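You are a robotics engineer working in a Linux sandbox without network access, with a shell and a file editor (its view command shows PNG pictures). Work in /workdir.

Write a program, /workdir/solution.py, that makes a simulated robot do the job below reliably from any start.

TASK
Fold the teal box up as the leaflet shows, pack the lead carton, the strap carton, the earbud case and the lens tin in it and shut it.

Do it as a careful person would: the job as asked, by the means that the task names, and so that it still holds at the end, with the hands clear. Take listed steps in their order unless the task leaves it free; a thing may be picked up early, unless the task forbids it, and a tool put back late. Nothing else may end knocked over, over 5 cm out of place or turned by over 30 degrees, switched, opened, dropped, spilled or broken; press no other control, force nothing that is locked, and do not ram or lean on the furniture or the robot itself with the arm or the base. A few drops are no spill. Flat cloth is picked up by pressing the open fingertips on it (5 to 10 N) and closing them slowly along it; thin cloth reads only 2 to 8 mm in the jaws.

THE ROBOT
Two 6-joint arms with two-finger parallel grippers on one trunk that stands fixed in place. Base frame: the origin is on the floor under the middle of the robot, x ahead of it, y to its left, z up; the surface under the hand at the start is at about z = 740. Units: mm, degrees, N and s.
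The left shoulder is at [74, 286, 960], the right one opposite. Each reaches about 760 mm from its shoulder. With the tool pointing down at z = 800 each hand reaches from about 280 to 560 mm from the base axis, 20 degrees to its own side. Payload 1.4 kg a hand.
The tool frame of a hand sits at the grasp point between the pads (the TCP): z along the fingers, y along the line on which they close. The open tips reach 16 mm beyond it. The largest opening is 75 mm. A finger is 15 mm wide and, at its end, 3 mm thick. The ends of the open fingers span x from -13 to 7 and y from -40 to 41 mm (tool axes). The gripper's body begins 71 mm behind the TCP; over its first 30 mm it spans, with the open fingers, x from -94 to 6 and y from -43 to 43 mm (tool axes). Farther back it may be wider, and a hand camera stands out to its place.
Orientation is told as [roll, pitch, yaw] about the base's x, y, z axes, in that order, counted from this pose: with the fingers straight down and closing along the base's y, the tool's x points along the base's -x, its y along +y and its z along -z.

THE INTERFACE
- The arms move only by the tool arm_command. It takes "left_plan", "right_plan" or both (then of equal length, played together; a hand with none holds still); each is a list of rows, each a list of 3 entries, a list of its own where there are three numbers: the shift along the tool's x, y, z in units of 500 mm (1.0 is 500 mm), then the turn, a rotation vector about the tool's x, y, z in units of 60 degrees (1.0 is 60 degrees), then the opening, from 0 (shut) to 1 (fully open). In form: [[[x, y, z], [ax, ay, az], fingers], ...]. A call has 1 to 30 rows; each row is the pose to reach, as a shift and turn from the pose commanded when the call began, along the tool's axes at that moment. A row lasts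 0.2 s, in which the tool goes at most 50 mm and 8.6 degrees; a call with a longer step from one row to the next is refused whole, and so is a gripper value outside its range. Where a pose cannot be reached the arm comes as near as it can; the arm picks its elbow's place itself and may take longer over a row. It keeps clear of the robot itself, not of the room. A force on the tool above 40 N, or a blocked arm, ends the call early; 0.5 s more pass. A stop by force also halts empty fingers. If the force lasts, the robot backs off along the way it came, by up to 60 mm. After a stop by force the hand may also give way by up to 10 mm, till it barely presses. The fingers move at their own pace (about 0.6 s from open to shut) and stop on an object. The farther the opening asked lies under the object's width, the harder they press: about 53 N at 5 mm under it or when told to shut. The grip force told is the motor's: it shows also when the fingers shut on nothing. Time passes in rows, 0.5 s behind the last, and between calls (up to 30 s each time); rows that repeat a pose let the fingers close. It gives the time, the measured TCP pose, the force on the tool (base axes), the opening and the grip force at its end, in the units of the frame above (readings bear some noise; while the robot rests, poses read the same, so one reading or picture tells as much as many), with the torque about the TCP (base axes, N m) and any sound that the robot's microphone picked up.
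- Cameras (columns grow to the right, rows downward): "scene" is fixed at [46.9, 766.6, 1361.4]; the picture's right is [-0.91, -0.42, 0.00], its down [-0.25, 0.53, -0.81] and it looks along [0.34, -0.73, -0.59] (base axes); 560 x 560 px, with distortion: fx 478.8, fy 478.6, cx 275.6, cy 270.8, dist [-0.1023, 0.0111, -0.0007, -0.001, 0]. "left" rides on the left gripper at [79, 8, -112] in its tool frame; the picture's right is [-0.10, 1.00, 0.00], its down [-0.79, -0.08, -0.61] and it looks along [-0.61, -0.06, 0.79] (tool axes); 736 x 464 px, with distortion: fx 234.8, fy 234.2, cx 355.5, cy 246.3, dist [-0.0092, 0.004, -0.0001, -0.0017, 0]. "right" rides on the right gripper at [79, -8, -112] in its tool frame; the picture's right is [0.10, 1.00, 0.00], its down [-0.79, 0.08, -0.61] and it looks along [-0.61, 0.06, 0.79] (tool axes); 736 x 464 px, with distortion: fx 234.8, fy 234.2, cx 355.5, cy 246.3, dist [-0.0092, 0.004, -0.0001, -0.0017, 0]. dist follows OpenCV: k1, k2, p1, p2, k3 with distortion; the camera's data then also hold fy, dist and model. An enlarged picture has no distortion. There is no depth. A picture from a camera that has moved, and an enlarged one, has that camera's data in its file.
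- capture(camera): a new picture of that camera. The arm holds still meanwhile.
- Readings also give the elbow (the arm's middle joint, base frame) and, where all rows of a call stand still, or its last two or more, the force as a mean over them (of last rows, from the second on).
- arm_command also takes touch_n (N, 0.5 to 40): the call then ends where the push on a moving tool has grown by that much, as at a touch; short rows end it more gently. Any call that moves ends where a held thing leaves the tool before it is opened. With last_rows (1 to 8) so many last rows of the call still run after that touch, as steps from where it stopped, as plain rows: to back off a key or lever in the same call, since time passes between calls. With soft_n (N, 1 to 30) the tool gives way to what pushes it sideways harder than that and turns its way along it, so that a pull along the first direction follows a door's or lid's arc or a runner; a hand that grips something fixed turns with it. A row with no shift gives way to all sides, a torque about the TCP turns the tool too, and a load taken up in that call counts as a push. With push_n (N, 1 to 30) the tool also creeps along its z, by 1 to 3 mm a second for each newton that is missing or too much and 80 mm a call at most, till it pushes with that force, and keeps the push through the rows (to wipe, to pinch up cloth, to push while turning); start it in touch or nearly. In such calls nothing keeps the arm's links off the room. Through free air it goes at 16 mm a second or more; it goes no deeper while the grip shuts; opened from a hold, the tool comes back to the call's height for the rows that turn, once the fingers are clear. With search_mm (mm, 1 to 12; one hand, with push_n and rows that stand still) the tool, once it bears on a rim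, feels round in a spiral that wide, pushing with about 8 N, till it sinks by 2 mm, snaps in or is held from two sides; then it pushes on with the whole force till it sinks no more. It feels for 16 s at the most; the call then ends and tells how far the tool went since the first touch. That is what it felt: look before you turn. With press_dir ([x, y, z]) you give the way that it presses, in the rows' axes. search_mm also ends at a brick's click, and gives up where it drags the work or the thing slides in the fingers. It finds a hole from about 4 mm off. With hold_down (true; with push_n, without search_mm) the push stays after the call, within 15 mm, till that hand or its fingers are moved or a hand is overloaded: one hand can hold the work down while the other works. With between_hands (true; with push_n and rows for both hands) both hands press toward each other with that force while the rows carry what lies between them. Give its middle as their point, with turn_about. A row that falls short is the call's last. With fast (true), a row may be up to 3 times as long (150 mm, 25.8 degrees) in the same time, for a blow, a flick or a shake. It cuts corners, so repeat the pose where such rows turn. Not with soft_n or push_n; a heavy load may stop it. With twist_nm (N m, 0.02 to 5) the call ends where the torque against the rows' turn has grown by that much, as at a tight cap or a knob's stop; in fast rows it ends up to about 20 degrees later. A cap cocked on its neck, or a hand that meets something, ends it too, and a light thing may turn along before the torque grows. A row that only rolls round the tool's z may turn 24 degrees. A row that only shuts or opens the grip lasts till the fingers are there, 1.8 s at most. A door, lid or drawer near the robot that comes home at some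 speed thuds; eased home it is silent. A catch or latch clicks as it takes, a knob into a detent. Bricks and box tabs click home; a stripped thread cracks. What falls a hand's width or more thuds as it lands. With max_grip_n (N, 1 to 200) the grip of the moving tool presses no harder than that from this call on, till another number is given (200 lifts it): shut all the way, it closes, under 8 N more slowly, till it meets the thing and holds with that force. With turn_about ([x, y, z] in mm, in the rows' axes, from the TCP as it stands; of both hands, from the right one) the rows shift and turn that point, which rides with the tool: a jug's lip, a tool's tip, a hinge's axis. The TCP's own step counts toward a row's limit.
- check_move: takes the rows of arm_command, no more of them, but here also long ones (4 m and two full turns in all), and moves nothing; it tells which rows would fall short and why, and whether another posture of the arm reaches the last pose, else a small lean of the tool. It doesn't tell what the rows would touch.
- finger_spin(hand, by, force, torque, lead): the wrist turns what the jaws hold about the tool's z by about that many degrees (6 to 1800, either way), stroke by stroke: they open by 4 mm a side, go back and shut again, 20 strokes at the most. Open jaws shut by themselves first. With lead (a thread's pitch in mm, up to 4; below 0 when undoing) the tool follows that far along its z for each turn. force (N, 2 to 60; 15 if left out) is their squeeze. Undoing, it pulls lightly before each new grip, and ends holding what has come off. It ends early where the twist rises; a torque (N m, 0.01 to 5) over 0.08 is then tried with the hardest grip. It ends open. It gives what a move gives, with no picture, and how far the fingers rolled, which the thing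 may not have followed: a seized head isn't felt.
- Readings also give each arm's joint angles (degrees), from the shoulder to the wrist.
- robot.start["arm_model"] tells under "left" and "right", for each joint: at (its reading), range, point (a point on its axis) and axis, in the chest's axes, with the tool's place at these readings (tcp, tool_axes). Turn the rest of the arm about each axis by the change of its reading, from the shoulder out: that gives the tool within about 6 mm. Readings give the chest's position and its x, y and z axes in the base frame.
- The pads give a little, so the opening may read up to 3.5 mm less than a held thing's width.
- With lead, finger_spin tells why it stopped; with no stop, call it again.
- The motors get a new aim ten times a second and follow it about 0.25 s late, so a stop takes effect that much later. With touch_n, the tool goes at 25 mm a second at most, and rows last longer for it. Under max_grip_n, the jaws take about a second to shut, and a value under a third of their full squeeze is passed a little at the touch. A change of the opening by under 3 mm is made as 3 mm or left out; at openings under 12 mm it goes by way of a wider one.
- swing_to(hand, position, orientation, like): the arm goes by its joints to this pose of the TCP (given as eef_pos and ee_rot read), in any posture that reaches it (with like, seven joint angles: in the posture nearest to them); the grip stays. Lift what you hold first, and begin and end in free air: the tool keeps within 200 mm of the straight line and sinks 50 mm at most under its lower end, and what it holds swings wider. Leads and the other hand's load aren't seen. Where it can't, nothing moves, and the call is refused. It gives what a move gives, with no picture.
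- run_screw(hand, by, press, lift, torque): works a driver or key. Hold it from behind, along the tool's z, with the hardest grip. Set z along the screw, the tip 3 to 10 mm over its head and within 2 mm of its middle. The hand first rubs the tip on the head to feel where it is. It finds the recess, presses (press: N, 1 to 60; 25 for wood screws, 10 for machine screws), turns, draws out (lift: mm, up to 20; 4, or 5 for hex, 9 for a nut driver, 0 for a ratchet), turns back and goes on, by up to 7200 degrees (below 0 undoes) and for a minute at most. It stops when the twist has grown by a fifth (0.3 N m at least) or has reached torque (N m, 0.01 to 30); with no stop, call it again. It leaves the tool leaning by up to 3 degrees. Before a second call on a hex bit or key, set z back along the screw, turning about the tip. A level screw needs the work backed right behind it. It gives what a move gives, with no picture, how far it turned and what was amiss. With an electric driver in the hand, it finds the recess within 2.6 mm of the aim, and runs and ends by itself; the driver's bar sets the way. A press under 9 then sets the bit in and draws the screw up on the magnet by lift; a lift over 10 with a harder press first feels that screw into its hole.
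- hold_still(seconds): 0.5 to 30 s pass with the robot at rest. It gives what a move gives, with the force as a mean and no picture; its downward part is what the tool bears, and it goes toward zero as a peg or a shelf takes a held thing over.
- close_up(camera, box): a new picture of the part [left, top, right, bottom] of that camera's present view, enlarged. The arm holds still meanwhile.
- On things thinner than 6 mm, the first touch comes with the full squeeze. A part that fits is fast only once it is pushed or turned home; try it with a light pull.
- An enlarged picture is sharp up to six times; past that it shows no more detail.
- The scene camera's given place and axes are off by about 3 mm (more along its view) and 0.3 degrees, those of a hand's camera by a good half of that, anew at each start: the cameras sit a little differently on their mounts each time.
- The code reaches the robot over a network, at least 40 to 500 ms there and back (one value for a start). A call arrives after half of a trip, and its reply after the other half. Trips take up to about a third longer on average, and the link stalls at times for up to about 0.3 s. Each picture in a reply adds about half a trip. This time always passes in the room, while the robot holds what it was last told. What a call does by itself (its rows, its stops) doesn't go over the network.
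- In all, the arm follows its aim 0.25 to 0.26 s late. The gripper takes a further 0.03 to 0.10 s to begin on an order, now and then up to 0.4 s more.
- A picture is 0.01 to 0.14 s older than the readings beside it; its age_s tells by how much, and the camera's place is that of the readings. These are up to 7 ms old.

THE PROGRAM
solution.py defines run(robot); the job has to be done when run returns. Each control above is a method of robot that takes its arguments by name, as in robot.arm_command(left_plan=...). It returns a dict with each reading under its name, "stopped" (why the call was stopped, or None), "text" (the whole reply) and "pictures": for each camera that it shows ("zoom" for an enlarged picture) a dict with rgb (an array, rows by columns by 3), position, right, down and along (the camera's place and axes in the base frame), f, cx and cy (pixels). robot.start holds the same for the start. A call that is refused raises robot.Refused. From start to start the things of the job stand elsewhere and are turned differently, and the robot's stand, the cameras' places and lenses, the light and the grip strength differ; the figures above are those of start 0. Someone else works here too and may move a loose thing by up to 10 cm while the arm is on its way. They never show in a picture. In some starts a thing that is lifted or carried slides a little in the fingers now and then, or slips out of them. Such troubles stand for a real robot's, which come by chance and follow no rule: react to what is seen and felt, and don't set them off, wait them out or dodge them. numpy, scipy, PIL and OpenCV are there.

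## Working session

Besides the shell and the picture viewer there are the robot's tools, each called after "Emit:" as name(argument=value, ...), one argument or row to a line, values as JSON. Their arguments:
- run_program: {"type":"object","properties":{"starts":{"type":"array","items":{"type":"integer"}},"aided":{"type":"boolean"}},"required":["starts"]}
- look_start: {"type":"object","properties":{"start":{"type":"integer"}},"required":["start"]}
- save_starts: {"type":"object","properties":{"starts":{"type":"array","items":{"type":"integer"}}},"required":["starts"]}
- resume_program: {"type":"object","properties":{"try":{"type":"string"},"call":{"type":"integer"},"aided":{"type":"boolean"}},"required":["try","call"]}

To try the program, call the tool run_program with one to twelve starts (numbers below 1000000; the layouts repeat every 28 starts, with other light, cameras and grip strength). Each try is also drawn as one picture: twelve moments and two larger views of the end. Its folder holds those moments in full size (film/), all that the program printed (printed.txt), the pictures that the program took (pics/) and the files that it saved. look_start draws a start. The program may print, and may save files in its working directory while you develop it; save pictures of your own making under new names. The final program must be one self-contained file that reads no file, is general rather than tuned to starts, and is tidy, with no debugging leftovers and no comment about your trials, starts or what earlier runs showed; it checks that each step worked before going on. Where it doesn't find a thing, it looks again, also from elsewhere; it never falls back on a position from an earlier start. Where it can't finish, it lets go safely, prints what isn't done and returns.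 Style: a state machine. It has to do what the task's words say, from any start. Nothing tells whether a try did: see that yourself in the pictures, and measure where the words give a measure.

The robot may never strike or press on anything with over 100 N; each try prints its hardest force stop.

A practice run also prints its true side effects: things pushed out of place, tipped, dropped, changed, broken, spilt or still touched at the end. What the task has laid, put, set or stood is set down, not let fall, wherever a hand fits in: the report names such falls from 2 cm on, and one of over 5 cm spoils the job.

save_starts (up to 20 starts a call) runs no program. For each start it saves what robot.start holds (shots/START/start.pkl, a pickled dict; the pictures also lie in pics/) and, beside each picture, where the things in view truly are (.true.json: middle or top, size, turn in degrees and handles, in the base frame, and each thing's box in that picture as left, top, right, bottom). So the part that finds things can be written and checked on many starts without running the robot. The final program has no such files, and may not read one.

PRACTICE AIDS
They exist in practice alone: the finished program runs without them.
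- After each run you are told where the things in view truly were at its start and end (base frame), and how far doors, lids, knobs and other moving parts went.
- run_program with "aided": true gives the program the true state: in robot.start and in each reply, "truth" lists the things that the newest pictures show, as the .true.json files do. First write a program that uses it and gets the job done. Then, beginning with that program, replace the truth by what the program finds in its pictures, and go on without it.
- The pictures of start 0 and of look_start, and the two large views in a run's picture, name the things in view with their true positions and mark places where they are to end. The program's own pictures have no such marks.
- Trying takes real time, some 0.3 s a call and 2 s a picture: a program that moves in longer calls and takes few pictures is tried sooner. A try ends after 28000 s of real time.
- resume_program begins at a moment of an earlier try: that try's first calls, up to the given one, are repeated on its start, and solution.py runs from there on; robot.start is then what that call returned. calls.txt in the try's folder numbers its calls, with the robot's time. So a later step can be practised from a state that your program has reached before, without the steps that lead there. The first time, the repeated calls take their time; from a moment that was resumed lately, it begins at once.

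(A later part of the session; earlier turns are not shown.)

```bash
cd /workdir && cat src/d_bench.py
```

```text
# ---------------------------------------------------------------- the bench

KEPT = 0.585            # share of a fold that a crease keeps
SETTING = 6.0           # seconds that it takes to set
CLEAR = 120.0           # height at which the fingertips pass over the walls
GRIND = 0.45            # friction of the card on the table


def leaning(camera_side, lean=0.0):
    """Fingers down, the camera on the given side, and the hand leaning to that side."""
    return tool(heading(camera_side) - 180, -lean)


def finger(tip, R, side, gap, push=ZERO):
    """The way point that puts the fingertip on the given side of the hand at tip."""
    half = R[:, 1] * np.sign(R[:, 1] @ side) * gap / 2
    return At(tip - half, R, gap, push, half)


def drawn_back(at, length):
    return at._replace(tip=at.tip - at.R[:, 2] * length)


class Bench:
    """The arms, and what is known of the table, the box and the things."""

    def __init__(self, robot):
        self.arms = Arms(robot)
        self.left, self.right = self.arms.left, self.arms.right
        self.scene = Picture(robot.start["pictures"]["scene"])
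        self.edge = None            # x of the table's near edge
        self.box = Frame(t=W * TABLE_Z)
        self.box_touched = False
        self.angles = dict.fromkeys(HINGES, 0.0)
        self.things = {}
        self.packed = set()

    def panel(self, name, **angles):
        """Where a panel is in the box's frame, with these hinges at other angles."""
        return panel_frames(WORLD, {**self.angles, **angles})[name]

    def in_box(self, at):
        """A way point of the base frame, in the box's frame."""
        return at._replace(tip=self.box.inverse()(at.tip), R=self.box.R.T @ at.R)

    def tip(self, arm):
        return arm.aim_in(self.box).t

    def own_side(self, arm):
        return V * np.sign(self.box.R[1, 1]) * (1 if arm is self.left else -1)

    def choose(self, arm, plan, options):
        """The first option for which the arm reaches all of the plan's way points."""
        for option in options:
            if arm.reaches(self.box, plan(option)):
                return option
        raise Trouble(f"the {arm.name} hand cannot reach the place")

    # ---- moving

    def move(self, arm, *way, **options):
        self.arms.move(self.box, {arm: way}, **options)

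    def wait(self, seconds=SETTING):
        self.arms.call("hold_still", seconds=seconds)

    def drawn_in(self, arm, at):
        """The way point, moved towards the shoulder or away from it as far as the arm needs."""
        home = unit((self.box.inverse()(arm.chain.points[0]) - at.tip) * (1, 1, 0))
        shift = self.choose(arm, lambda shift: [at._replace(tip=at.tip + home * shift)],
                            (0, 15, -15, 30, -30, 45, -45, 60, 80, 100))
        return at._replace(tip=at.tip + home * shift)

    def rise(self, arm, height=CLEAR):
        now = arm.aim_in(self.box)
        if now.t[2] < height - 10:
            self.move(arm, At(push=ZERO), self.drawn_in(arm, At(now.t + W * (height - now.t[2]), now.R)), speed=25)

    def travel(self, arm, at, height=CLEAR):
        """Up, over and down to a way point."""
        self.rise(arm, height)
        above = at._replace(tip=at.tip + W * max(height - at.tip[2], 0))
        self.arms.swing(self.box, {arm: self.drawn_in(arm, above)})
        self.move(arm, at)

    def park(self, *arms):
        for arm in arms:
            self.rise(arm)
        steps = {arm: arm.by_joints(PARKED, arm.gap) for arm in arms if np.abs(arm.aim - PARKED).max() > 1}
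        if steps:
            self.arms.play(steps)

    def let_all_go(self):
        """Open both hands where they are, draw them back and park them."""
        for arm in (self.right, self.left):
            arm.start_over()
            now = arm.aim_in(self.box)
            if arm.opening > 25 and arm.squeeze > 10:
                self.attempt(self.move, arm, At(now.t * (1, 1, 0) + W * 8), speed=8)
            if arm.opening > 0.5:
                self.attempt(self.move, arm, *[At(gap=min(OPEN, arm.opening + 22))] * 4, max_grip_n=200)
            now = arm.aim_in(self.box)
            if now.t[2] < 260:
                self.attempt(self.move, arm, drawn_back(At(now.t + W * 8, now.R), 50), speed=12)
                self.attempt(self.rise, arm, 230)
            self.attempt(self.arms.play, {arm: arm.by_joints(PARKED, arm.gap)})
            self.attempt(self.arms.anchor, arm)

    def attempt(self, action, *arguments, **options):
        try:
            action(*arguments, **options)
        except Trouble:
            self.left.start_over()
            self.right.start_over()

    # ---- looking

    def overview(self, middle, reach):
        """An enlarged picture of the scene camera that takes in a part of the table."""
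        self.park(self.left, self.right)
        corners = self.scene.project(middle + vec(*reach) * list(product((-1, 1), (-1, 1), (0, 1))))
        low, high = np.maximum(corners.min(0), 0), np.minimum(corners.max(0), self.scene.width)
        half = (high - low).max() / 2
        centre = np.clip((low + high) / 2, half, self.scene.width - half)
        return self.arms.picture("scene", [*(centre - half), *(centre + half)])

    def locate(self, ranges={}):
        """Find the box afresh, and the angles of the hinges given, with the scene camera."""
        self.park(self.left, self.right)
        self.scene = self.arms.picture("scene")
        yaws = range(0, 360, 45) if self.edge is None else self.box.yaw + vec(0, -35, 35)
        pose, merit = find_box(self.scene, self.angles, yaws)
        if merit < 0.4:
            raise Trouble("the box is not to be seen")
        picture = self.overview(pose(V * 50), (170, 240, 60))
        fit = measure_box(picture, pose, self.angles, ranges)
        self.box, self.box_touched, self.angles = Frame.on_table(*fit.pose.t[:2], fit.pose.yaw), False, fit.angles
        self.left.error = self.right.error = WORLD

    def look(self, arm, ranges={}):
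        """Find the box, and the angles of the hinges given, in a picture of that hand."""
        fit = measure_box(self.arms.picture(arm.name), arm.error @ self.box, self.angles, ranges)
        if fit.matched < 40 or fit.share < 0.5:
            raise Trouble(f"the {arm.name} hand does not see the box as expected")
        if self.box_touched:
            seen = arm.error.inverse() @ fit.pose
            self.box, self.box_touched = Frame.on_table(*seen.t[:2], seen.yaw), False
        arm.error, self.angles = fit.pose @ self.box.inverse(), fit.angles

    # ---- holding and shifting the box

    @staticmethod
    def check_grip(arm, thickness=CARD):
        if not -2.0 < arm.opening - thickness < 3.5 or arm.opening < 1:
            raise Trouble(f"the {arm.name} hand has not got the card between its pads")

    def bear_down(self, arm, at, force):
        """Press with that force where the hand stands; the readings correct the first guess."""
        self.move(arm, *[at._replace(push=-W * push) for push in (0, 0, 1, 2, 3.5, force * 0.8)], speed=3)
        force = force * 0.8 + np.clip(force - arm.force[2], -8, 8)
        self.move(arm, At(push=-W * force, lever=at.lever))
        self.box_touched = True
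        return force

    def press_on(self, arm, at, force):
        """Come down on the card along the fingers, and press; returns the force told."""
        self.travel(arm, drawn_back(at, 90), 100)
        self.look(arm)
        self.move(arm, at._replace(tip=at.tip + W * 12))
        return self.bear_down(arm, at, force)

    def hold(self, arm, spot, force, leans=(22, 27, 32, 16, 10)):
        """Hold the box down at a spot with the shut fingers; returns the force told."""
        def way(lean):
            at = At(spot + W * (CARD + 6 * sin(lean)), leaning(self.own_side(arm), lean), 0.0)
            return at, drawn_back(at, 90)

        return self.press_on(arm, way(self.choose(arm, way, leans))[0], force)

    def against(self, arm, way, holder, force, **options):
        """Lead one hand along the way while the holder takes up its push."""
        counter = [At(push=-W * force - 0.5 * at.push * (1, 1, 0)) for at in way]
        self.arms.move(self.box, {arm: way, holder: counter}, **options)
        self.box_touched = True

    def slide(self, goal):
        """Slide the flat blank to a place, with the fingertips on its bottom; it does not turn that way."""
        arm, follows = self.left, 0.7       # the share of the hand's way that the card goes along
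        for _ in range(5):
            start, distance = self.box.t, np.linalg.norm(goal - self.box.t)
            if distance < 18:
                return
            shift = self.box.R.T @ unit(goal - start) * min(distance / follows, 130)
            home = unit(self.box.inverse()(arm.chain.points[0]) * (1, 1, 0))

            def way(option):
                nearer, lean, bearing = option
                on = At(V * 25 + home * nearer + W * (CARD + 6 * sin(lean)), leaning(turn(W, bearing) @ home, lean), 0.0)
                return [on._replace(tip=on.tip + step) for step in (ZERO, shift, W * 80, shift + W * 80)]

            on, end = way(self.choose(arm, way, product((0, 40), (15, 25, 5, 33), (0, 30, -30))))[:2]
            down = self.press_on(arm, on, 10)
            self.move(arm, At(push=unit(shift) * GRIND * 10 - W * down), At(end.tip), At(push=-W * down), At(push=ZERO), speed=12)
            self.locate()
            follows = np.clip(np.linalg.norm(self.box.t - start) / np.linalg.norm(shift), 0.5, 1)
        raise Trouble("the blank does not slide to its place")

    def on_the_way(self, at, goal):
        """Way points for a hand that holds the box and brings it to a pose."""
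        count = int(max(vec(*apart(self.box, goal)) / (40, 12))) + 1
        steps = [self.box.inverse() @ between(self.box, goal, share) for share in np.arange(1, count + 1) / count]
        return [At(step(at.tip), step.R @ at.R, push=ZERO) for step in steps]

    def carry(self, arm, goal):
        """Bring the box to a pose over the table, by what the hand has in its grip."""
        held = arm.aim_in(self.box)
        self.move(arm, *self.on_the_way(At(held.t, held.R), goal), speed=12, spin=4)
        self.box, self.box_touched = goal, False
        self.arms.settle(arm)
```

```bash
cd /workdir && cat src/e_folds.py
```

```text
# -------------------------------------------------------------------- folds

NEAR = -U               # the box's side that faces the robot while it is folded

# Where the box stands for each step (x, y, turn), for a table's edge at each x of EDGES.
EDGES = (210, 300, 350)
STANCES = {
    "left side": ((380, 160, 30), (469, 160, 30), (507, 160, 40)),
    "right side": ((380, 160, 30), (385, 160, 30), (444, 160, 40)),
    "front ears": ((370, 60, -15), (372, 60, -15), (395, 10, -8)),
    "back ears": ((370, 60, -15), (372, 60, -15), (402, 60, -8)),
    "front": ((380, 22, -7), (380, 22, -7), (402, 22, -7)),
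    "lid": ((420, -40, 0),) * 3,
    "left wing": ((495, -45, 25),) * 3,
    "right wing": ((440, -30, 32),) * 3,
}
BLANK_STANCES = list(STANCES)[:5]       # in these the front wall still lies on the table


def stance(bench, name):
    return Frame.on_table(*(np.interp(bench.edge, EDGES, values) for values in zip(*STANCES[name])))


def set_up(bench, name):
    """Make room, and bring the box to where a step needs it, by a side wall that stands."""
    goal = stance(bench, name)

    def way(option):
        grip = side_grip(*option)
        return [grip.at(back=55), grip.at(), *bench.on_the_way(grip.at(), goal)[::-1], bench.on_the_way(grip.at(back=55), goal)[-1]]

    def side_grip(wall, lean, side):
        return Grip(bench, wall, PANELS[wall].hinge + PANELS[wall].outward * 36, PANELS[wall].outward, V * side, lean)

    bench.locate()
    clear_way(bench)
    for _ in range(3):
        distance, angle = apart(bench.box, goal)
        if distance < 16 and angle < 5:
            return
        walls = [wall for wall in ("left side", "right side") if bench.angles[wall] > 70]
        grip = side_grip(*bench.choose(bench.left, way, product(walls, (10, 20, 0, 30), (1, -1))))
        grasp(bench, bench.left, grip)
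        bench.carry(bench.left, goal)
        let_go(bench, bench.left, grip, {})
        bench.locate()
    raise Trouble("the box does not come to its place")


def around(bench, spread, *names):
    """Ranges about the angles that these hinges are thought to have."""
    return {name: (bench.angles[name] - spread, bench.angles[name] + spread) for name in names}


class Grip:
    """A hold on a panel by its two faces, given as it would be on the flat blank."""

    def __init__(self, bench, name, spot, come_from, camera_side, lean):
        self.bench, self.name = bench, name
        z = -come_from * cos(lean) - camera_side * sin(lean)
        x = camera_side * cos(lean) - come_from * sin(lean)
        self.frame = Frame(np.array([x, np.cross(z, x), z]).T, vec(*spot[:2], CARD / 2))

    def at(self, angles={}, gap=0.0, push=ZERO, back=0.0):
        """The way point for these angles of the hinges, drawn back along the fingers."""
        frame = self.bench.panel(self.name, **angles) @ self.frame
        return At(frame(-W * back), frame.R, gap, push)


class Flap:
    """A panel that lies on the table, with the place on its free edge where a hand takes it."""

    def __init__(self, hinges, edge, camera_side):
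        self.hinges, self.name, self.camera_side = hinges, list(hinges)[-1], camera_side   # hinges: shares of a bend
        root = PANELS[list(hinges)[0]]
        self.edge, self.out, self.axis = vec(*edge[:2], 0), root.outward, root.axis
        self.length = (self.edge - root.hinge) @ self.out

    def bent(self, angle):
        return {name: angle * share for name, share in self.hinges.items()}

    def angle(self, bench):
        return sum(bench.angles[name] for name in self.hinges)

    def edge_at(self, bench, angle):
        return bench.panel(self.name, **self.bent(angle))(self.edge)

    def measure(self, bench, arm, low, high):
        others = self.angle(bench) - bench.angles[self.name]
        bench.look(arm, {self.name: (low - others, high - others)})
        bench.angles.update(self.bent(self.angle(bench)))
        return self.angle(bench)


def pinch_up(bench, arm, flap):
    """Raise a flap's edge: one fingertip holds the card down, the other takes the edge up."""
    length, out = flap.length, flap.out
    wide = min(OPEN, length + 23)

    def outer(roll, gap, height=0.0, force=0.0, share=1.0):
        at = finger(flap.edge + out * 7 + W * (height + 6 * sin(lean)),
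                    turn(flap.axis, roll) @ leaning(flap.camera_side, lean), out, gap, -W * force)
        return at._replace(lever=at.lever * share)

    def inner(roll, force, gap=length - 8, share=1.0):
        tip = flap.edge - out * (span - 7) + W * (CARD + 6 * sin(lean) + 3 * sin(max(roll, 0)))
        at = finger(tip, turn(flap.axis, roll) @ leaning(flap.camera_side, lean), -out, span, -W * force)
        return at._replace(gap=gap, lever=at.lever * share)

    span = length + 16
    for top, lean in product((36, 32, 28, 24, 20), (0, 6, 12, 18, 24)):
        if arm.reaches(bench.box, [outer(-3, wide, 60), outer(-6, wide), inner(top, 0)]):
            break
    else:
        raise Trouble(f"the {arm.name} hand cannot reach the edge of the {flap.name}")
    bench.travel(arm, outer(-3, wide, 60))
    bench.look(arm)
    bench.move(arm, outer(-3, wide, 9))
    bench.arms.settle(arm)
    bench.bear_down(arm, outer(-3, wide, share=0), 9)
    bench.move(arm, outer(-3, length + 7, force=9, share=0), outer(-6, length + 7, force=9),
               outer(-6, span, force=9), outer(-2, span, force=9, share=0))
    force = bench.bear_down(arm, inner(-2, 0, span, 0.7), 23)
    bench.move(arm, *[inner(-2, force, share=0.7)] * 4, inner(0, force), inner(5, force), spin=2, max_grip_n=9)
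    note("squeeze", top, lean, arm.opening - length, arm.squeeze, arm.force)
    span = arm.opening
    if span > length - 4:
        bench.move(arm, inner(7, force), inner(top, force), spin=2, max_grip_n=15)
        note("rolled", arm.opening - length, arm.squeeze, arm.force)
        bench.wait()
        bench.move(arm, inner(top * KEPT, force), spin=4)
    bench.move(arm, At(gap=wide, push=-W * 8), At(push=ZERO), max_grip_n=200)
    bench.move(arm, At(bench.tip(arm) + out * 8 + W * 25), outer(0, wide, 70))
    bench.angles.update(flap.bent(top * KEPT))
    return flap.measure(bench, arm, 0, 50)


def take(bench, arm, flap, tilt, lean):
    """Close the fingers on a raised flap while rising with it, till it lies between the pads."""
    start = flap.angle(bench) - 1
    R = turn(flap.axis, -tilt) @ leaning(flap.camera_side, lean)
    down = turn(flap.axis, -tilt) @ -W
    bite = min((flap.edge_at(bench, start)[2] - 6 * sin(lean) * cos(tilt) - 0.5) / cos(tilt), 26)
    wide = min(OPEN, flap.length * cos(start + tilt) + 16)

    def at(angle, gap, force=np.interp(start + tilt, (15, 45), (13, 4)), shift=ZERO):
        tip = flap.edge_at(bench, angle) + down * bite + shift
        return finger(tip, R, flap.out, gap, -W * force)._replace(lever=ZERO)

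    bench.travel(arm, at(start, wide, 0, flap.out * 6 + W * 60))
    bench.look(arm)
    bench.move(arm, at(start, wide, 0, flap.out * 6 + W * 12))
    bench.arms.settle(arm)
    way, angle = [at(start, wide, 2, flap.out * 6), at(start, wide - 10)], start
    for gap in np.arange(wide - 14, 12, -3.5):
        way.append(at(angle, gap))
        angle = max(start, np.degrees(np.arctan2(bite, gap) + np.arcsin(CARD / np.hypot(bite, gap))) - tilt)
    way += [at(min(angle + 5, 90 - tilt), 0.0)] * 3 + [at(90 - tilt, 0.0, 4)]
    bench.move(arm, *way, speed=4)
    bench.box_touched = True
    note("taken", bite, arm.opening, arm.squeeze, arm.force)
    bench.check_grip(arm)
    bench.angles.update(flap.bent(90 - tilt))
    return Grip(bench, flap.name, flap.edge - flap.out * bite, flap.out, flap.camera_side, lean)


def grasp(bench, arm, grip, angles={}, back=55.0, gap=44.0):
    """Come at a standing panel along the fingers, and close them on it."""
    bench.travel(arm, grip.at(angles, gap, back=back))
    bench.look(arm, around(bench, 24, grip.name))
    if angles and abs(angles[grip.name] - bench.angles[grip.name]) > 22:
        angles = {grip.name: np.clip(angles[grip.name], *around(bench, 22, grip.name)[grip.name])}
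    bench.move(arm, grip.at(angles, gap, back=back - 10), grip.at(angles, gap))
    bench.arms.settle(arm)
    bench.move(arm, *[grip.at(angles)] * 3)
    bench.box_touched = True
    bench.check_grip(arm)


def let_go(bench, arm, grip, angles, back=55.0, gap=30.0):
    """Follow the card as it springs back to these angles, open, and draw back."""
    bench.angles.update(angles)
    bench.move(arm, grip.at(), grip.at(gap=gap), grip.at(gap=gap), spin=5, speed=8)
    bench.move(arm, grip.at(gap=gap, back=back))


def get_hold_of(bench, arm, flap):
    """Raise a flap's edge till a finger can get under it."""
    for _ in range(6):
        if flap.angle(bench) >= 11:
            return
        pinch_up(bench, arm, flap)
    raise Trouble(f"the edge of the {flap.name} does not come up")


def lay_over(bench, arm, grip, flap, hand_top, goal):
    """Fold a gripped wall inwards as far as the hand turns, then on with one finger, and come back."""
    name = flap.name
    radius = (grip.frame.t - PANELS[name].hinge) @ flap.out

    def force(angle):
        down = min(24, 6.0 * angle / (radius * (max(-cos(angle), 0) + 0.25 * sin(angle))))
        return -(W + 0.22 * flap.out) * down

    def tight(angle, share):
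        return grip.at({name: angle}, push=force(angle) * share)

    def loose(angle):
        back = turn(flap.axis, angle) @ -W
        return finger(grip.at({name: angle}).tip + back * CARD / 2, grip.at({name: hand_top}).R, back, 14, force(angle))

    first = bench.angles[name]
    bench.move(arm, *[tight(a, np.interp(a, (first, 110), (0.3, 1))) for a in np.linspace(first, hand_top, 6)[1:]], spin=4)
    bench.move(arm, *[loose(a) for a in np.linspace(hand_top + 4, goal, 5)], loose(goal), speed=3)
    miss = (arm.tip_in(bench.box).t - bench.tip(arm))[2]
    bench.move(arm, loose(goal)._replace(push=force(goal) - W * miss))
    bench.wait()
    bench.move(arm, *[loose(a) for a in np.linspace(goal, hand_top, 4)[1:]], *[tight(hand_top, 0.7)] * 2, speed=4)
    bench.move(arm, *[tight(a, np.interp(a, (90, hand_top), (0.1, 0.7))) for a in np.linspace(hand_top, 90, 4)[1:]], spin=5)


def fold_side(bench, name):
    """Stand a side wall up."""
    arm, wall, goal = bench.left, PANELS[name], stance(bench, name)
    ears = [name.replace("side", end + " ear") for end in ("front", "back")]
    flap = Flap({name: 1.0}, wall.hinge + wall.outward * wall.length + V * 25, V)

    def way(option):
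        hand_top, tilt, lean = option
        R = turn(flap.axis, -tilt) @ leaning(V, lean)
        grip = Grip(bench, name, flap.edge - flap.out * 10, flap.out, V, lean)
        return [bench.on_the_way(grip.at({name: hand_top}), goal)[-1]] + [At(flap.edge - flap.out * 25 + W * height, R) for height in (0, 70)]

    if bench.angles[name] < 76:
        if name == "right side":
            set_up(bench, name)
        else:
            bench.locate()
            clear_way(bench)
            bench.slide(goal(flap.edge) - bench.box.R @ flap.edge)
        get_hold_of(bench, arm, flap)
        hand_top, tilt, lean = bench.choose(arm, way, product((135, 130, 125, 120), (15, 8, 0), (0, 8, 16, 24)))
        note("side", hand_top, tilt, lean)
        grip = take(bench, arm, flap, tilt, lean)
        if apart(bench.box, goal)[1] > 5:
            bench.carry(arm, goal)
        lay_over(bench, arm, grip, flap, hand_top, 155)
        let_go(bench, arm, grip, {name: 90, **dict.fromkeys(ears, -20)})
        bench.box_touched = True
        bench.look(arm, {name: (50, 110), **dict.fromkeys(ears, (-40, 10))})
    if bench.angles[name] < 76:
        raise Trouble(f"the {name} wall does not stand")


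def twist_plan(bench, arm, name, spot, come_from, goal):
    """The grip with which the hand turns a standing panel farthest towards the goal, and its first and last angle."""
    angle, outward = bench.angles[name], PANELS[name].outward
    plans = []
    for lean, ahead, camera_side in product((0, 10, -10), (0, 15, 30), (outward, -outward)):
        grip = Grip(bench, name, spot, come_from, camera_side, lean)
        first = last = angle + np.clip(goal - angle, -ahead, ahead)
        if arm.reaches(bench.box, [grip.at({name: first}, back=50), grip.at({name: first})]):
            for further in np.linspace(first, goal, int(abs(goal - first) / 8) + 2)[1:]:
                if not arm.reaches(bench.box, [grip.at({name: further})]):
                    break
                last = further
            if last == goal:
                return grip, first, last
            plans.append((grip, first, last))
    if not plans:
        raise Trouble(f"the {arm.name} hand cannot reach the {name}")
    return min(plans, key=lambda plan: abs(goal - plan[2]))


def twist(bench, arm, grip, first, last):
    """Turn a gripped panel on its crease, let the crease set, and let the panel go."""
    name, rest = grip.name, max(last * KEPT, first)
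    note(name, first, last)
    bench.move(arm, *[grip.at({name: angle}) for angle in np.linspace(first, last, 12)], grip.at({name: last}))
    bench.wait()
    bench.check_grip(arm)
    bench.move(arm, *[grip.at({name: angle}) for angle in np.linspace(last, rest, 6)])
    let_go(bench, arm, grip, {name: rest}, back=50)


def fold_ears(bench, end):
    """Turn the two ears at one end inwards; the other hand holds the box."""
    arm, holder, spot = (bench.right, bench.left, V * 200) if end == "front" else (bench.left, bench.right, vec(15, -160, 0))
    set_up(bench, end + " ears")
    bench.hold(holder, spot, 12)
    for name in (f"left {end} ear", f"right {end} ear"):
        ear, side = PANELS[name], PANELS[PANELS[name].parent]
        for _ in range(3):
            if bench.angles[name] < 76:
                place = side.hinge + side.outward * 26 + ear.outward * 110
                grip, first, last = twist_plan(bench, arm, name, place, side.outward, 150)
                grasp(bench, arm, grip, {name: first}, back=50)
                twist(bench, arm, grip, first, last)
                bench.look(arm, {name: (-30, 120)})
        if bench.angles[name] < 76:
            raise Trouble(f"the {name} does not stay turned in")


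def raise_front(bench):
    """Fold the front wall up by the edge of its roll-over."""
    arm, holder = bench.right, bench.left
    flap = Flap({"top": 0.2, "inner": 0.8}, vec(0, -187.5), NEAR)

    def hinges(front, slope):
        return {"front": front, **flap.bent(slope - front)}

    def way(option):
        top, lean = option
        R = turn(flap.axis, -15) @ leaning(NEAR, lean)
        return [At(flap.edge - flap.out * 25 + W * height, R) for height in (0, 70)] + [
            Grip(bench, "inner", flap.edge - flap.out * 12, flap.out, NEAR, lean).at(hinges(90, top))]

    def at(front, slope, push, down):
        point = grip.at(hinges(front, slope), push=V * push - W * down)
        return point._replace(lever=bench.panel("front", front=front)(PANELS["top"].hinge) - point.tip)

    if bench.angles["front"] < 30:
        set_up(bench, "front")
        get_hold_of(bench, arm, flap)
        force = bench.hold(holder, V * 110, 20, leans=(30, 35, 25, 20))
        top, lean = bench.choose(arm, way, product((110, 105, 100, 95), (0, 8, 16, 24)))
        note("front", top, lean)
        grip = take(bench, arm, flap, 15, lean)
        up = [at(a, np.interp(a, (0, 45), (75, top)), np.interp(a, (0, 35), (0, 6)), 4) for a in range(9, 91, 9)]
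        bench.against(arm, up, holder, force, speed=4, spin=3)
        bench.wait(5)
        down = [at(a, top - (90 - a) * 0.6, np.interp(a, (53, 90), (0, 4)), 2) for a in (80, 70, 60, 53)]
        bench.against(arm, down, holder, force, speed=5, spin=4)
        let_go(bench, arm, grip, hinges(53, top - 22))
        bench.angles.update(front=43, top=8, inner=33)
        bench.look(arm, around(bench, 14, "front", "inner"))
    if bench.angles["front"] < 30:
        raise Trouble("the front wall does not stay up")


# front wall, its top, inner wall, the finger's distance from the crease, the hand's tilt, its opening, its push
ROLL = ((62, 6, 40, 38, 20, 56, 1.5), (75, 8, 50, 38, 20, 56, 3), (83, 11, 62, 38, 20, 56, 3), (88, 15, 75, 38, 20, 56, 4),
        (90, 15, 95, 38, 15, 52, 5), (90, 15, 110, 39, 8, 46, 6), (90, 18, 125, 41, 0, 40, 6))


def lock_front(bench):
    """Roll the inner wall over the ears, and press the double wall down till its tabs click home."""
    arm, holder, along = bench.right, bench.left, NEAR * 65

    def rolling(front, top, inner, radius, tilt, gap, push, off=0.0):
        frame = bench.panel("inner", front=front, top=top, inner=inner)
        return finger(frame(along + V * (-136.3 - radius) - W * (off + 1.5)), turn(U, tilt) @ leaning(NEAR, -10),
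                      V, gap, frame.R[:, 2] * push)

    def astride_wall(v, height, gap, push, lever=ZERO):
        return At(along + vec(0, v, height), R, gap, -W * push, lever)

    R = leaning(NEAR, -25)
    if not holder.load.any():
        set_up(bench, "front")
        bench.hold(holder, V * 110, 20, leans=(30, 35, 25, 20))
    now = [bench.angles[name] for name in ("front", "top", "inner")]
    clicks = bench.arms.clicks
    bench.travel(arm, rolling(*now, 60, 20, 56, 0, 15))
    bench.look(arm)
    bench.move(arm, rolling(*now, 38, 20, 56, 0, 12))
    bench.arms.settle(arm)
    bench.move(arm, rolling(*now, 38, 20, 56, 0), *[rolling(*np.maximum(now, stop[:3]), *stop[3:]) for stop in ROLL],
               speed=5, spin=3)
    bench.box_touched = True
    bench.move(arm, astride_wall(-66, 26, 30.0, 5), *[astride_wall(-73.4, 26, 0.0, 0)] * 5, speed=4)
    note("pinched", arm.opening)
    bench.wait(3)
    bench.move(arm, *[At(gap=13.0)] * 3)
    bench.move(arm, *[astride_wall(-73.4, 15, 13.0, push, R @ vec(-85, 0, -87)) for push in (10, 20, 30) for _ in range(4)], speed=3)
    for _ in range(5):
        note("press", arm.tip_in(bench.box).t, arm.force, arm.opening, bench.arms.clicks - clicks)
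        if bench.arms.clicks < clicks + 2:
            bench.move(arm, *[At(gap=0.0)] * 5)
            bench.move(arm, *[At(gap=13.0)] * 5)
    bench.move(arm, astride_wall(-73.4, 22, 13.0, 0), At(gap=26.0), At(), astride_wall(-73.4, 90, 26.0, 0))
    if bench.arms.clicks < 2:
        bench.angles.update(front=55, top=30, inner=70)
        raise Trouble("the front wall's tabs have not clicked home")
    bench.angles.update(LOCKED)


def on_front(gap=0.0, lean=15, along=0.0):
    """The way point for a hold on the locked front wall."""
    return At(vec(along, -73.4, 26), leaning(NEAR, lean), gap, ZERO)


def take_front(bench, arm, at):
    bench.travel(arm, drawn_back(at._replace(gap=40.0), 70))
    bench.look(arm)
    bench.move(arm, drawn_back(at._replace(gap=40.0), 45), at._replace(gap=40.0))
    bench.arms.settle(arm)
    bench.move(arm, *[at] * 4)
    bench.box_touched = True
    bench.check_grip(arm, 9.0)


def leave_front(bench, arm, at):
    bench.move(arm, at, at._replace(gap=40.0), At(), At(), drawn_back(at._replace(gap=40.0), 70))


def present(bench, name):
    """Have the right hand hold the box by its front wall, where a step needs it."""
    arm, goal = bench.right, stance(bench, name)
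    if not arm.load.any():
        take_front(bench, arm, on_front())
    bench.carry(arm, goal)
    bench.move(arm, At(push=-W * 10))
    bench.check_grip(arm, 9.0)


def stand_tray(bench):
    """Have the box stand where it is packed and shut, with the hands free."""
    bench.locate()
    distance, angle = apart(bench.box, stance(bench, "lid"))
    if distance > 22 or angle > 7:
        present(bench, "lid")
        leave_front(bench, bench.right, on_front())
        bench.locate()


def crease_back(bench):
    """Tip the tray over the back wall's crease, so that the lid comes off the table."""
    arm, hinge = bench.left, PANELS["back"].hinge

    def tipped(at, angle, push=0.0):
        frame = Frame.about(hinge, turn(U, -angle)) @ Frame(at.R, at.tip)
        return At(frame.t, frame.R, at.gap, -W * push, hinge - frame.t)

    def way(option):
        at = on_front(0.0, *option)
        return drawn_back(at, 70), at, tipped(at, 40), tipped(at, 80)

    if bench.angles["back"] < 20:
        set_up(bench, "front")
        at = on_front(0.0, *bench.choose(arm, way, product((15, 20, 25, 10), (-20, -40))))
        take_front(bench, arm, at)
        bench.move(arm, *[tipped(at, a, 1 + a * 0.11) for a in range(8, 81, 8)], speed=12, spin=4)
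        bench.wait()
        bench.move(arm, *[tipped(at, a, max(0, (a - 45) / 4)) for a in range(70, -1, -10)], speed=14, spin=5)
        leave_front(bench, arm, at)
        bench.angles["back"] = 33
        bench.look(arm, {"back": (0, 60), "lid": (-20, 20)})
    if bench.angles["back"] < 20:
        raise Trouble("the lid does not come off the table")


def behind_lid(bench, back, lid, distance, slope, push=0.0, off=0.0):
    """The way point for the shut fingertips on the lid's outside, that far from its crease."""
    frame = bench.panel("lid", back=back, lid=lid)
    return At(frame(vec(0, 129.7 + distance, -3 - off)), turn(U, slope - 90) @ leaning(NEAR, 30), 0.0, frame.R[:, 2] * push)


def go_behind_lid(bench, distance):
    """Bring the left hand's fingertips close behind the lid."""
    def near():
        return behind_lid(bench, bench.angles["back"], bench.angles["lid"], distance, 21, off=16)

    arm = bench.left
    away = drawn_back(near(), 165 - distance / 2)
    bench.travel(arm, bench.drawn_in(arm, away._replace(tip=away.tip + V * 20)), 210)
    bench.look(arm, around(bench, 14, "back"))
    bench.move(arm, drawn_back(near(), 60), near())


def raise_back(bench):
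    """Stand the back wall up by the lid, and let its crease set."""
    arm = bench.left
    bench.park(arm)
    present(bench, "lid")
    go_behind_lid(bench, 120)
    back, lid = bench.angles["back"], bench.angles["lid"]
    way = [(back, lid, 120, 21, 0), (50, 5, 110, 22, 1), (70, 15, 80, 25, 2), (80, 21, 60, 28, 3), (90, 26, 48, 30, 3.5)]
    bench.move(arm, *[behind_lid(bench, *stop) for stop in way], speed=10)
    bench.wait()
    way = [(70, 20, 70, 25, 1), (50, 15, 100, 22, 0), (35, 8, 120, 21, 0)]
    bench.move(arm, *[behind_lid(bench, *stop) for stop in way], speed=14)
    bench.move(arm, drawn_back(behind_lid(bench, *way[-1]), 100))
    bench.angles.update(back=44, lid=10)
    bench.look(arm, {"back": (20, 65)})
    bench.rise(arm, 250)
    if bench.angles["back"] < 35:
        raise Trouble("the back wall has not come up")


def off_lid_edge(bench, grip, angles, gap):
    """The way point in front of a grip on the lid's edge, as far from it as the arm reaches."""
    def way(option):
        return [grip.at(angles, gap, back=option[0])._replace(tip=grip.at(angles, back=option[0]).tip + NEAR * option[1])]

    return way(bench.choose(bench.left, way, product((110, 95, 80, 65, 50), (0, 20, -20))))[0]


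def take_lid_edge(bench, grip, angles):
    """Close the left hand on a panel that hangs on the lid."""
    arm = bench.left
    bench.arms.swing(bench.box, {arm: off_lid_edge(bench, grip, angles, 44.0)})
    bench.look(arm, around(bench, 15, "back", "lid"))
    bench.move(arm, grip.at(angles, 44.0, back=45), grip.at(angles, 44.0))
    bench.arms.settle(arm)
    bench.move(arm, *[grip.at(angles)] * 4)
    bench.check_grip(arm)


def fold_wing(bench, name):
    """Turn one of the lid's wings in, so far that it will slip inside the side wall."""
    arm = bench.left
    for _ in range(3):
        if bench.angles[name] < 82:
            present(bench, name)
            grip, first, last = twist_plan(bench, arm, name, PANELS[name].outward * 120 + V * 238, V, 152)
            take_lid_edge(bench, grip, {name: first})
            twist(bench, arm, grip, first, last)
            bench.move(arm, off_lid_edge(bench, grip, {}, 30.0))
            rest = bench.angles[name]
            bench.look(arm, {**around(bench, 15, "back", "lid"), name: (0, 100)})
            if bench.angles[name] > 50:     # farther in, the wing is seen against the box's own colour
                bench.angles[name] = rest
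    if bench.angles[name] < 82:
        raise Trouble(f"the {name} does not stay turned in")


def fold_flap(bench):
    """Crease the lid's flap so far only that it will still press on the inner wall."""
    arm = bench.left
    if bench.angles["flap"] < 45:
        present(bench, "lid")
        grip = Grip(bench, "flap", vec(0, 300), V, NEAR, 20)
        take_lid_edge(bench, grip, {})
        names = "back", "lid", "flap"
        first, last, rest = vec(*[bench.angles[name] for name in names]), vec(22, 3, 104), vec(34, 9, 57)
        bench.move(arm, *[grip.at(dict(zip(names, stop))) for stop in np.linspace(first, last, 7)[1:]], speed=15)
        bench.wait(5)
        bench.move(arm, *[grip.at(dict(zip(names, stop))) for stop in np.linspace(last, rest, 4)[1:]])
        let_go(bench, arm, grip, dict(zip(names, rest)), back=40, gap=36.0)
        bench.move(arm, At(bench.tip(arm) + vec(-30, 70, 30), turn(U, -45) @ grip.at().R))
    bench.park(arm)
    if bench.right.load.any():
        leave_front(bench, bench.right, on_front())
    bench.locate({"back": (15, 55), "flap": (0, 90)})
    if bench.angles["flap"] < 45:
        raise Trouble("the lid's flap is not creased")
```

```bash
cd /workdir && cat src/f_things.py
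```

```text
# ------------------------------------------------------------------ packing

TABLE = Frame.on_table(500, -140, 0)      # the part of the table that the right hand works on
TABLE_REACH = (340, 380)
PLACES = {"lead carton": (42, -26), "strap carton": (-42, -29), "earbud case": (-42, 28), "lens tin": (42, 33)}
BITE = 3.0                                # height of the fingertips over a thing's foot
ELBOW_ROOM = 22.0                         # kept free between the box and a thing
VIEWPOINTS = ((380, -260, 240), (440, -80, 240), (330, -420, 240))


def recognise(picture, names, floor, reach):
    """Poses for those of the named things that the picture shows."""
    seen = sorted(((sighting.likeness, name, sighting.pose) for name in names
                   for sighting in sightings(picture, THINGS[name], floor, reach)), key=lambda entry: -entry[0])
    found = {}
    for likeness, name, pose in seen:
        if likeness > 0.75 and name not in found and all(apart(pose, other)[0] > 25 for other in found.values()):
            found[name] = pose
    note("seen", *[f"{name[:4]} {likeness:.2f}" for likeness, name, _ in seen if likeness > 0.6])
    return found


def survey(bench):
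    """Find the things on the table with the scene camera; returns the picture."""
    picture = bench.overview(TABLE.t, (260, 280, 60))
    bench.things = recognise(picture, [name for name in THINGS if name not in bench.packed], TABLE, TABLE_REACH)
    return picture


def search(bench, name):
    """Look for a thing with the right hand's camera, from several places."""
    arm = bench.right
    for x, y, height in VIEWPOINTS:
        at = At(vec(x, y, TABLE_Z + height), leaning(arm.chain.points[0] - vec(x, y, 0), 15), OPEN)
        bench.travel(arm, bench.drawn_in(arm, bench.in_box(at)))
        found = recognise(bench.arms.picture(arm.name), set(THINGS) - bench.packed, TABLE, TABLE_REACH)
        bench.things = {**found, **bench.things}
        if name in found:
            return
    raise Trouble(f"the {name} is nowhere to be seen")


def sight(bench, arm, name, reach):
    """Find a thing in a picture of the hand, within reach of where it is thought to be."""
    picture, floor = bench.arms.picture(arm.name), bench.things[name]
    seen = [(sighting.likeness - apart(sighting.pose, floor)[0] / 2000, sighting.pose)
            for sighting in sightings(picture, THINGS[name], floor, (reach, reach))]
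    likeness, pose = max(seen, key=lambda entry: entry[0], default=(0, None))
    note("sight", name, likeness * 100, 0 if pose is None else pose.t - floor.t)
    if likeness < 0.7:
        raise Trouble(f"the {arm.name} hand does not see the {name}")
    twisted = 0.0 if THINGS[name].round else wrap(pose.yaw - floor.yaw, 180)
    bench.things[name] = Frame(turn(W, twisted) @ floor.R, pose.t)


def astride(pose, bearing, lean, height, gap=None):
    """The way point for the fingers on both sides of a thing; the bearing tells the camera's side."""
    return At(pose(W * (height + 6 * sin(abs(lean)))), leaning(turn(W, pose.yaw + bearing) @ U, lean), gap)


def grips_for(bench, arm, name, leans):
    """The bearings and leans with which the hand reaches a thing, the best first."""
    pose = bench.things[name]
    bearings = np.arange(0, 360, 30 if THINGS[name].round else 180)
    others = [other(THINGS[key].outline) for key, other in bench.things.items() if key != name]

    def room(bearing):
        tips = pose(np.outer((-38, 38), turn(W, bearing) @ V))
        return min([-depth_in(outline, tip) for outline in others for tip in tips] + [14])

    return [(bearing, lean) for bearing, lean in sorted(product(bearings, leans), key=lambda grip: (-room(grip[0]), leans.index(grip[1])))
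            if arm.reaches(WORLD, [astride(pose, bearing, lean, height) for height in (BITE, 60)])]


def pick_up(bench, arm, name, bearing, lean):
    thing = THINGS[name]
    gap = min(OPEN, thing.width + 22)
    arm.error = WORLD
    bench.travel(arm, bench.in_box(astride(bench.things[name], bearing, lean, 70, OPEN)))
    sight(bench, arm, name, 170)
    for _ in range(3):
        before = bench.things[name]
        bench.arms.move(WORLD, {arm: [astride(before, bearing, lean, 40, OPEN)]})
        bench.arms.settle(arm)
        sight(bench, arm, name, 150)
        if apart(before, bench.things[name])[0] < 12:
            break
    pose = bench.things[name]
    bench.arms.move(WORLD, {arm: [astride(pose, bearing, lean, height, gap) for height in (36, 30, BITE)]}, speed=8)
    bench.arms.settle(arm)
    bench.arms.move(WORLD, {arm: [At(gap=0.0)] * 6}, max_grip_n=30)
    note("picked", arm.opening, arm.squeeze)
    if abs(arm.opening + 1 - thing.width) > 4:
        raise Trouble(f"the {name} is not properly in the hand")
    bench.arms.move(WORLD, {arm: [astride(pose, bearing, lean, 35)]}, speed=10)


def set_down(bench, arm, name, pose, bearing, lean):
    """Lower the held thing to a pose, given in the box's frame, and let it go."""
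    bench.move(arm, astride(pose, bearing, lean, max(bench.tip(arm)[2] - 8, 28)), astride(pose, bearing, lean, 28), speed=10)
    bench.arms.settle(arm)
    bench.move(arm, astride(pose, bearing, lean, BITE), speed=6)
    bench.move(arm, *[At(gap=THINGS[name].width + 9.0)] * 3, max_grip_n=200)
    bench.move(arm, astride(pose, bearing, lean, 70), speed=12)
    bench.things[name] = bench.box @ pose


def work_area(bench):
    """Points around all of the table that the box still needs."""
    flat, now = np.concatenate(card_outlines(dict.fromkeys(HINGES, 0.0))), np.concatenate(card_outlines(bench.angles))
    tray = card_outlines(bench.angles)[0]
    return np.concatenate([bench.box(now)] + [stance(bench, name)(flat if name in BLANK_STANCES else tray) for name in STANCES])


def clearance(area, name, pose):
    return -max(depth_in(area, point) for point in pose(THINGS[name].outline[::2]))


def free_table(bench, picture, name):
    """A map of the table with a cell for each millimetre: 1 where nothing lies but the named thing."""
    shift = vec(*TABLE_REACH, 0) - TABLE.t
    free = np.uint8(picture.from_above(TABLE, TABLE_REACH)(picture.tints()["wood"]))
    free = cv2.morphologyEx(free, cv2.MORPH_CLOSE, np.ones((4, 4)))
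    for key, pose in bench.things.items():
        top = pose(THINGS[key].outline * 1.3 + W * THINGS[key].height)
        behind = top + (top - picture.camera.t) * THINGS[key].height / (picture.camera.t - top)[:, 2:]
        free[filled(free.shape, hull_of(np.r_[top, behind] + shift))] = 1
    for key, pose in bench.things.items():
        if key != name:
            free[filled(free.shape, hull_of(pose(THINGS[key].outline * 1.1) + shift))] = 0
    return free


def read_map(table, points):
    cells = (np.asarray(points) - TABLE.t)[..., :2] + TABLE_REACH
    return Picture.sample(table, cells)


def put_aside(bench, picture, name):
    """Bring a thing to a place where it is out of the way and easy to take."""
    arm, thing, area = bench.right, THINGS[name], work_area(bench)
    grips = grips_for(bench, arm, name, (10, 0, 20, 28, -10, -20))
    if not grips:
        return rake(bench, picture, name)
    bearing, lean = grips[0]
    free = cv2.erode(free_table(bench, picture, name), np.ones((thing.width + 44, thing.length + 20)))
    spots = [vec(x, y, TABLE_Z) for x in np.arange(260, 580, 8) for y in np.arange(-150, -500, -8)]
    for spot in sorted((spot for spot in spots if read_map(free, [spot])[0]), key=lambda spot: spot[0] + abs(spot[1] + 235)):
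        pose = Frame(turn(W, 180 - bearing), spot)
        if clearance(area, name, pose) > ELBOW_ROOM + 12 and arm.reaches(
                WORLD, [astride(pose, bearing, own, height) for own in (lean, 14) for height in (BITE, 70)]):
            pick_up(bench, arm, name, bearing, lean)
            bench.arms.move(WORLD, {arm: [astride(pose, bearing, lean, 38)]}, speed=25)
            return set_down(bench, arm, name, bench.box.inverse() @ pose, bearing, lean)
    raise Trouble(f"there is no room for the {name}")


def rake(bench, picture, name):
    """Draw a thing towards the arm over free table, with the fingertips on its top."""
    arm, start, height = bench.right, bench.things[name].t, THINGS[name].height
    shoulder = arm.chain.points[0] * (1, 1, 0) + W * TABLE_Z
    outward = unit(start - shoulder)
    room = cv2.distanceTransform(free_table(bench, picture, name), cv2.DIST_L2, 3)
    needed = min(read_map(room, [start])[0] - 3, 44)

    def merit(pull):
        radius, end_room = np.linalg.norm(start + pull - shoulder), read_map(room, [start + pull])[0]
        return -max(radius, 450) + 3 * min(end_room, 60) - 0.1 * np.linalg.norm(pull)

    pulls = [turn(W, bearing) @ outward * length for bearing in range(70, 291, 10) for length in range(30, 300, 15)]
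    pull = max((pull for pull in pulls if read_map(room, start + np.outer(np.linspace(0, 1, 30), pull)).min() > needed),
               key=merit, default=None)
    if pull is None or merit(pull) < merit(ZERO) + 20:
        others = {apart(pose, Frame(t=start - outward * 60))[0]: key for key, pose in bench.things.items() if key != name}
        if not others or not grips_for(bench, arm, others[min(others)], (10, 0, 20, 28, -10, -20)):
            raise Trouble(f"the {name} cannot be drawn into reach")
        return put_aside(bench, picture, others[min(others)])

    def way(slope, spot):
        R = leaning(-outward, 0) @ turn(V, slope - 90)
        top = spot + W * (height + 6 * cos(slope))
        return [At(top - outward * 50 + W * 60, R, 20.0), At(top - outward * 15 + W * 25, R), At(top, R), At(top + pull, R)]

    arm.error = WORLD
    slope = bench.choose(arm, lambda slope: list(map(bench.in_box, way(slope, start))), (70, 60, 50, 42, 34, 26, 20))
    note("rake", name, slope, pull)
    bench.travel(arm, bench.in_box(way(slope, start)[0]))
    sight(bench, arm, name, 170)
    bench.arms.move(WORLD, {arm: way(slope, bench.things[name].t)[1:2]})
    sight(bench, arm, name, 150)
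    _, over, on, end = way(slope, bench.things[name].t)
    bench.arms.move(WORLD, {arm: [over._replace(tip=on.tip + W * 12), on, At(push=-W * 6), end, At(push=ZERO)]}, speed=8)
    bench.rise(arm, 80)


def clear_way(bench):
    """Take the things off the part of the table that the box needs."""
    for _ in range(10):
        picture, area = survey(bench), work_area(bench)
        in_the_way = [name for name, pose in bench.things.items() if clearance(area, name, pose) < ELBOW_ROOM]
        if not in_the_way:
            return
        put_aside(bench, picture, min(in_the_way, key=lambda name: np.linalg.norm(bench.things[name].t - bench.right.chain.points[0])))
    raise Trouble("the things do not get out of the box's way")


def place_for(name, bearing):
    return Frame(turn(W, heading(NEAR) - bearing), (*PLACES[name], CARD))


def take_stock(bench):
    """See which things lie in the box, with the right hand's camera."""
    arm = bench.right
    bench.travel(arm, bench.drawn_in(arm, At(vec(0, 0, 100), leaning(NEAR, 5), OPEN)), 100)
    bench.look(arm)
    floor = arm.error @ bench.box @ Frame(t=W * CARD)
    found = recognise(bench.arms.picture(arm.name), THINGS, floor, (125, 110))
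    bench.packed = {name for name, pose in found.items() if (np.abs(floor.inverse()(pose.t)) < (85, 65, 1)).all()}


def pack_one(bench, name):
    """Put a thing in the box, or else where that can be done from."""
    arm, picture = bench.right, survey(bench)
    if name not in bench.things:
        search(bench, name)
    for bearing, lean in grips_for(bench, arm, name, (8, 14, 20, 0)):
        place = place_for(name, bearing)
        if arm.reaches(bench.box, [astride(place, bearing, lean, height) for height in (BITE, 80)]):
            pick_up(bench, arm, name, bearing, lean)
            bench.travel(arm, astride(place, bearing, lean, 74), 74)
            bench.look(arm)
            set_down(bench, arm, name, place, bearing, lean)
            return take_stock(bench)
    put_aside(bench, picture, name)


def pack(bench):
    stand_tray(bench)
    take_stock(bench)
    for _ in range(12):
        missing = [name for name in THINGS if name not in bench.packed]
        if not missing:
            return
        pack_one(bench, missing[0])
    raise Trouble("not all things are in the box")
```

```bash
cd /workdir && cat src/g_shut.py src/h_job.py
```

```text
# ----------------------------------------------------------------- shutting

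POKING = turn(U, 62) @ leaning(NEAR, 15)      # the right hand, pointing at the front wall from outside
OUTLOOK = At(vec(0, -135, 100), POKING, 0.0, ZERO)
READY = 65.0                                  # the lid's angle at which its flap is pushed in over the front wall
SPREAD = 72.0


def saddle(bench, lid, push, brace=0.0, off=2.0):
    """The way point for the open left hand, with one fingertip on the lid and one behind the back wall."""
    frame = bench.panel("lid", back=90, lid=lid)
    top = frame(V * (129.7 + 50))
    slope = np.degrees(np.arcsin((79 + off - top[1]) / SPREAD))
    at = finger(top, turn(U, slope - 90) @ leaning(NEAR, 30), -V, SPREAD, frame.R[:, 2] * push - V * brace)
    return at._replace(lever=at.lever * (push - brace) / (push + brace))


def on_flap(bench, lid, flap, push=0.0, off=0.0):
    """The way point for the right hand's shut fingertips on the outside of the flap."""
    return At(bench.panel("flap", back=88, lid=lid, flap=flap)(vec(0, 272.6 + 28, -2 - off)), POKING, 0.0, V * push)


def swing_lid_over(bench):
    """The left hand brings the lid over the box, while the right one keeps the box from sliding."""
    arm, stop = bench.left, bench.right
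    go_behind_lid(bench, 66)
    bench.travel(stop, OUTLOOK)
    bench.look(stop)
    bench.move(stop, At(vec(0, -100, 44)))
    bench.arms.settle(stop)
    bench.move(stop, At(vec(0, -81, 44)), speed=4)
    back, lid = bench.angles["back"], bench.angles["lid"]
    way, counter = [], []
    for b, l, distance, slope, push in ((0, 0, 66, 22, 0), (60, 14, 60, 25, 1.5), (75, 18, 55, 28, 2.5), (90, 25, 52, 32, 2.5)):
        b, l = max(b, back), max(l, lid)
        at = behind_lid(bench, b, l, distance, slope, push)
        way.append(at._replace(push=at.push - W * 0.2 * push))
        counter.append(At(push=V * push * sin(b + l)))
    bench.arms.move(bench.box, {arm: way, stop: counter}, speed=6)
    at = saddle(bench, max(25, lid), 2.5, off=16)
    bench.move(arm, *[finger(at.tip + at.lever, at.R, -V, SPREAD * share, at.push) for share in (0.25, 0.5, 0.75, 1)], speed=5)
    stops = [(max(l, lid), *rest) for l, *rest in ((40, 2.5, 0, 12), (52, 2.2, 0, 7), (57, 1.8, 0.5, 2))]
    bench.arms.move(bench.box, {arm: [saddle(bench, *stop) for stop in stops],
                                stop: [At(push=V * push * cos(l)) for l, push, *_ in stops]}, speed=4)
    bench.move(stop, At(vec(0, -125, 50), push=ZERO), OUTLOOK)
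    bench.box_touched = True
    bench.angles.update(back=88, lid=READY)
    return stops[-1][0]


def set_lid(bench, told):
    """Raise or lower the lid till its flap hangs just over the front wall; returns the angle told for that."""
    for _ in range(4):
        bench.look(bench.right, {"lid": (45, 86), "flap": (30, 76)})
        miss = READY - bench.angles["lid"]
        if abs(miss) < 3:
            return told
        told += 0.9 * miss
        bench.move(bench.left, saddle(bench, told, 1.8, 0.5), speed=3)
        bench.angles["lid"], bench.box_touched = READY, True
    raise Trouble("the lid does not come to the right height")


def tuck_flap(bench, told):
    """Push the flap in over the front wall while the lid comes down; returns whether it is inside."""
    arm, holder = bench.right, bench.left
    lid, flap = bench.angles["lid"], bench.angles["flap"]
    stops = ((lid, flap, 0), (lid + 0.5, 72, 1.5), (lid + 1, 88, 3), (68, 104, 4.5), (73, 104, 4.5), (78, 102, 4.5))
    bench.move(arm, on_flap(bench, lid, flap, off=10))
    bench.arms.settle(arm)
    bench.arms.move(bench.box, {
        holder: [saddle(bench, l + told - lid, 1.8 + 0.3 * max(l - 68, 0), 0.5 + 0.7 * push) for l, _, push in stops],
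        arm: [on_flap(bench, *stop) for stop in stops]}, speed=3)
    bench.arms.move(bench.box, {holder: [saddle(bench, 80 + told - lid, 4, 1)],
                                arm: [At(bench.tip(arm) + vec(0, -30, 25), push=ZERO)]}, speed=6)
    bench.move(arm, OUTLOOK)
    bench.box_touched = True
    bench.angles.update(lid=80, flap=80)
    bench.look(arm, {"lid": (66, 98), "flap": (30, 100)})
    return bench.angles["flap"] > 74


def shut(bench):
    arm = bench.left
    stand_tray(bench)
    told = swing_lid_over(bench)
    for _ in range(4):
        told = set_lid(bench, told)
        if tuck_flap(bench, told):
            break
        bench.move(arm, saddle(bench, told, 1.8, 0.5), speed=3)
        bench.angles.update(lid=READY, flap=55)
    else:
        raise Trouble("the flap does not go in")
    bench.move(arm, saddle(bench, 85 + told - READY, 8, 1), saddle(bench, 90 + told - READY, 14, 1), speed=4)
    bench.wait()
    bench.move(arm, At(push=ZERO), At(bench.tip(arm) + vec(0, 40, 50)))
    bench.rise(arm, 200)
    bench.angles.update(back=88, lid=93, flap=84)
    bench.box_touched = True
    bench.wait(3)
    bench.look(bench.right, {"lid": (70, 100)})
    bench.locate({"lid": (60, 100)})
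    if bench.angles["lid"] < 87:
        raise Trouble("the lid does not stay shut")


# -------------------------------------------------------- the state machine

def look_round(bench):
    bench.locate()
    table = bench.scene.from_above(Frame.on_table(500, 150, 0), (400, 350))
    covered = table(bench.scene.tints()["wood"] | (bench.scene.teal > 0.25)).mean(0)
    bench.edge = 100 + np.argmax(covered > 0.35)
    note("edge", bench.edge)


def ear_ranges(*names):
    return {name + " ear": (-40, 130) for name in names}


# What a state does, the hinges that may stand anyhow after trouble in it, and the state that follows.
State = namedtuple("State", "action doubts then")
LID = {"back": (10, 90), "lid": (-10, 100)}
STATES = {
    "find the box": State(look_round, {}, "fold the near side wall"),
    "fold the near side wall": State(lambda bench: fold_side(bench, "left side"),
                                     {"left side": (0, 120), **ear_ranges("left front", "left back")}, "fold the far side wall"),
    "fold the far side wall": State(lambda bench: fold_side(bench, "right side"),
                                    {"right side": (0, 120), **ear_ranges("right front", "right back")}, "turn the front ears in"),
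    "turn the front ears in": State(lambda bench: fold_ears(bench, "front"),
                                    ear_ranges("left front", "right front"), "turn the back ears in"),
    "turn the back ears in": State(lambda bench: fold_ears(bench, "back"),
                                   ear_ranges("left back", "right back"), "fold the front wall"),
    "fold the front wall": State(raise_front, {"front": (0, 90), "inner": (-10, 70)}, "lock the front wall"),
    "lock the front wall": State(lock_front, {"front": (0, 94), "inner": (0, 140)}, "crease the back wall"),
    "crease the back wall": State(crease_back, {"back": (0, 60)}, "raise the back wall"),
    "raise the back wall": State(raise_back, LID, "fold the near wing"),
    "fold the near wing": State(lambda bench: fold_wing(bench, "left wing"), {**LID, "left wing": (0, 120)}, "fold the far wing"),
    "fold the far wing": State(lambda bench: fold_wing(bench, "right wing"), {**LID, "right wing": (0, 120)}, "fold the flap"),
    "fold the flap": State(fold_flap, {**LID, "flap": (0, 90)}, "pack the things"),
    "pack the things": State(pack, {}, "shut the lid"),
    "shut the lid": State(shut, {**LID, "flap": (10, 90)}, None),
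}
TRIES = 5


def carry_out(bench, state):
    """Go from state to state. After trouble, let go, look again and repeat the state."""
    failures = 0
    while state:
        try:
            if failures:
                bench.locate(STATES[state].doubts)
            STATES[state].action(bench)
            state, failures = STATES[state].then, 0
        except Trouble as trouble:
            print(f"Trouble in '{state}': {trouble}.")
            bench.let_all_go()
            failures += 1
            if failures == TRIES:
                names = list(STATES)
                print("Not done: " + ", ".join(names[names.index(state):]) + ".")
                return
    print("The box is folded, packed and shut.")


def run(robot):
    carry_out(Bench(robot), "find the box")
```

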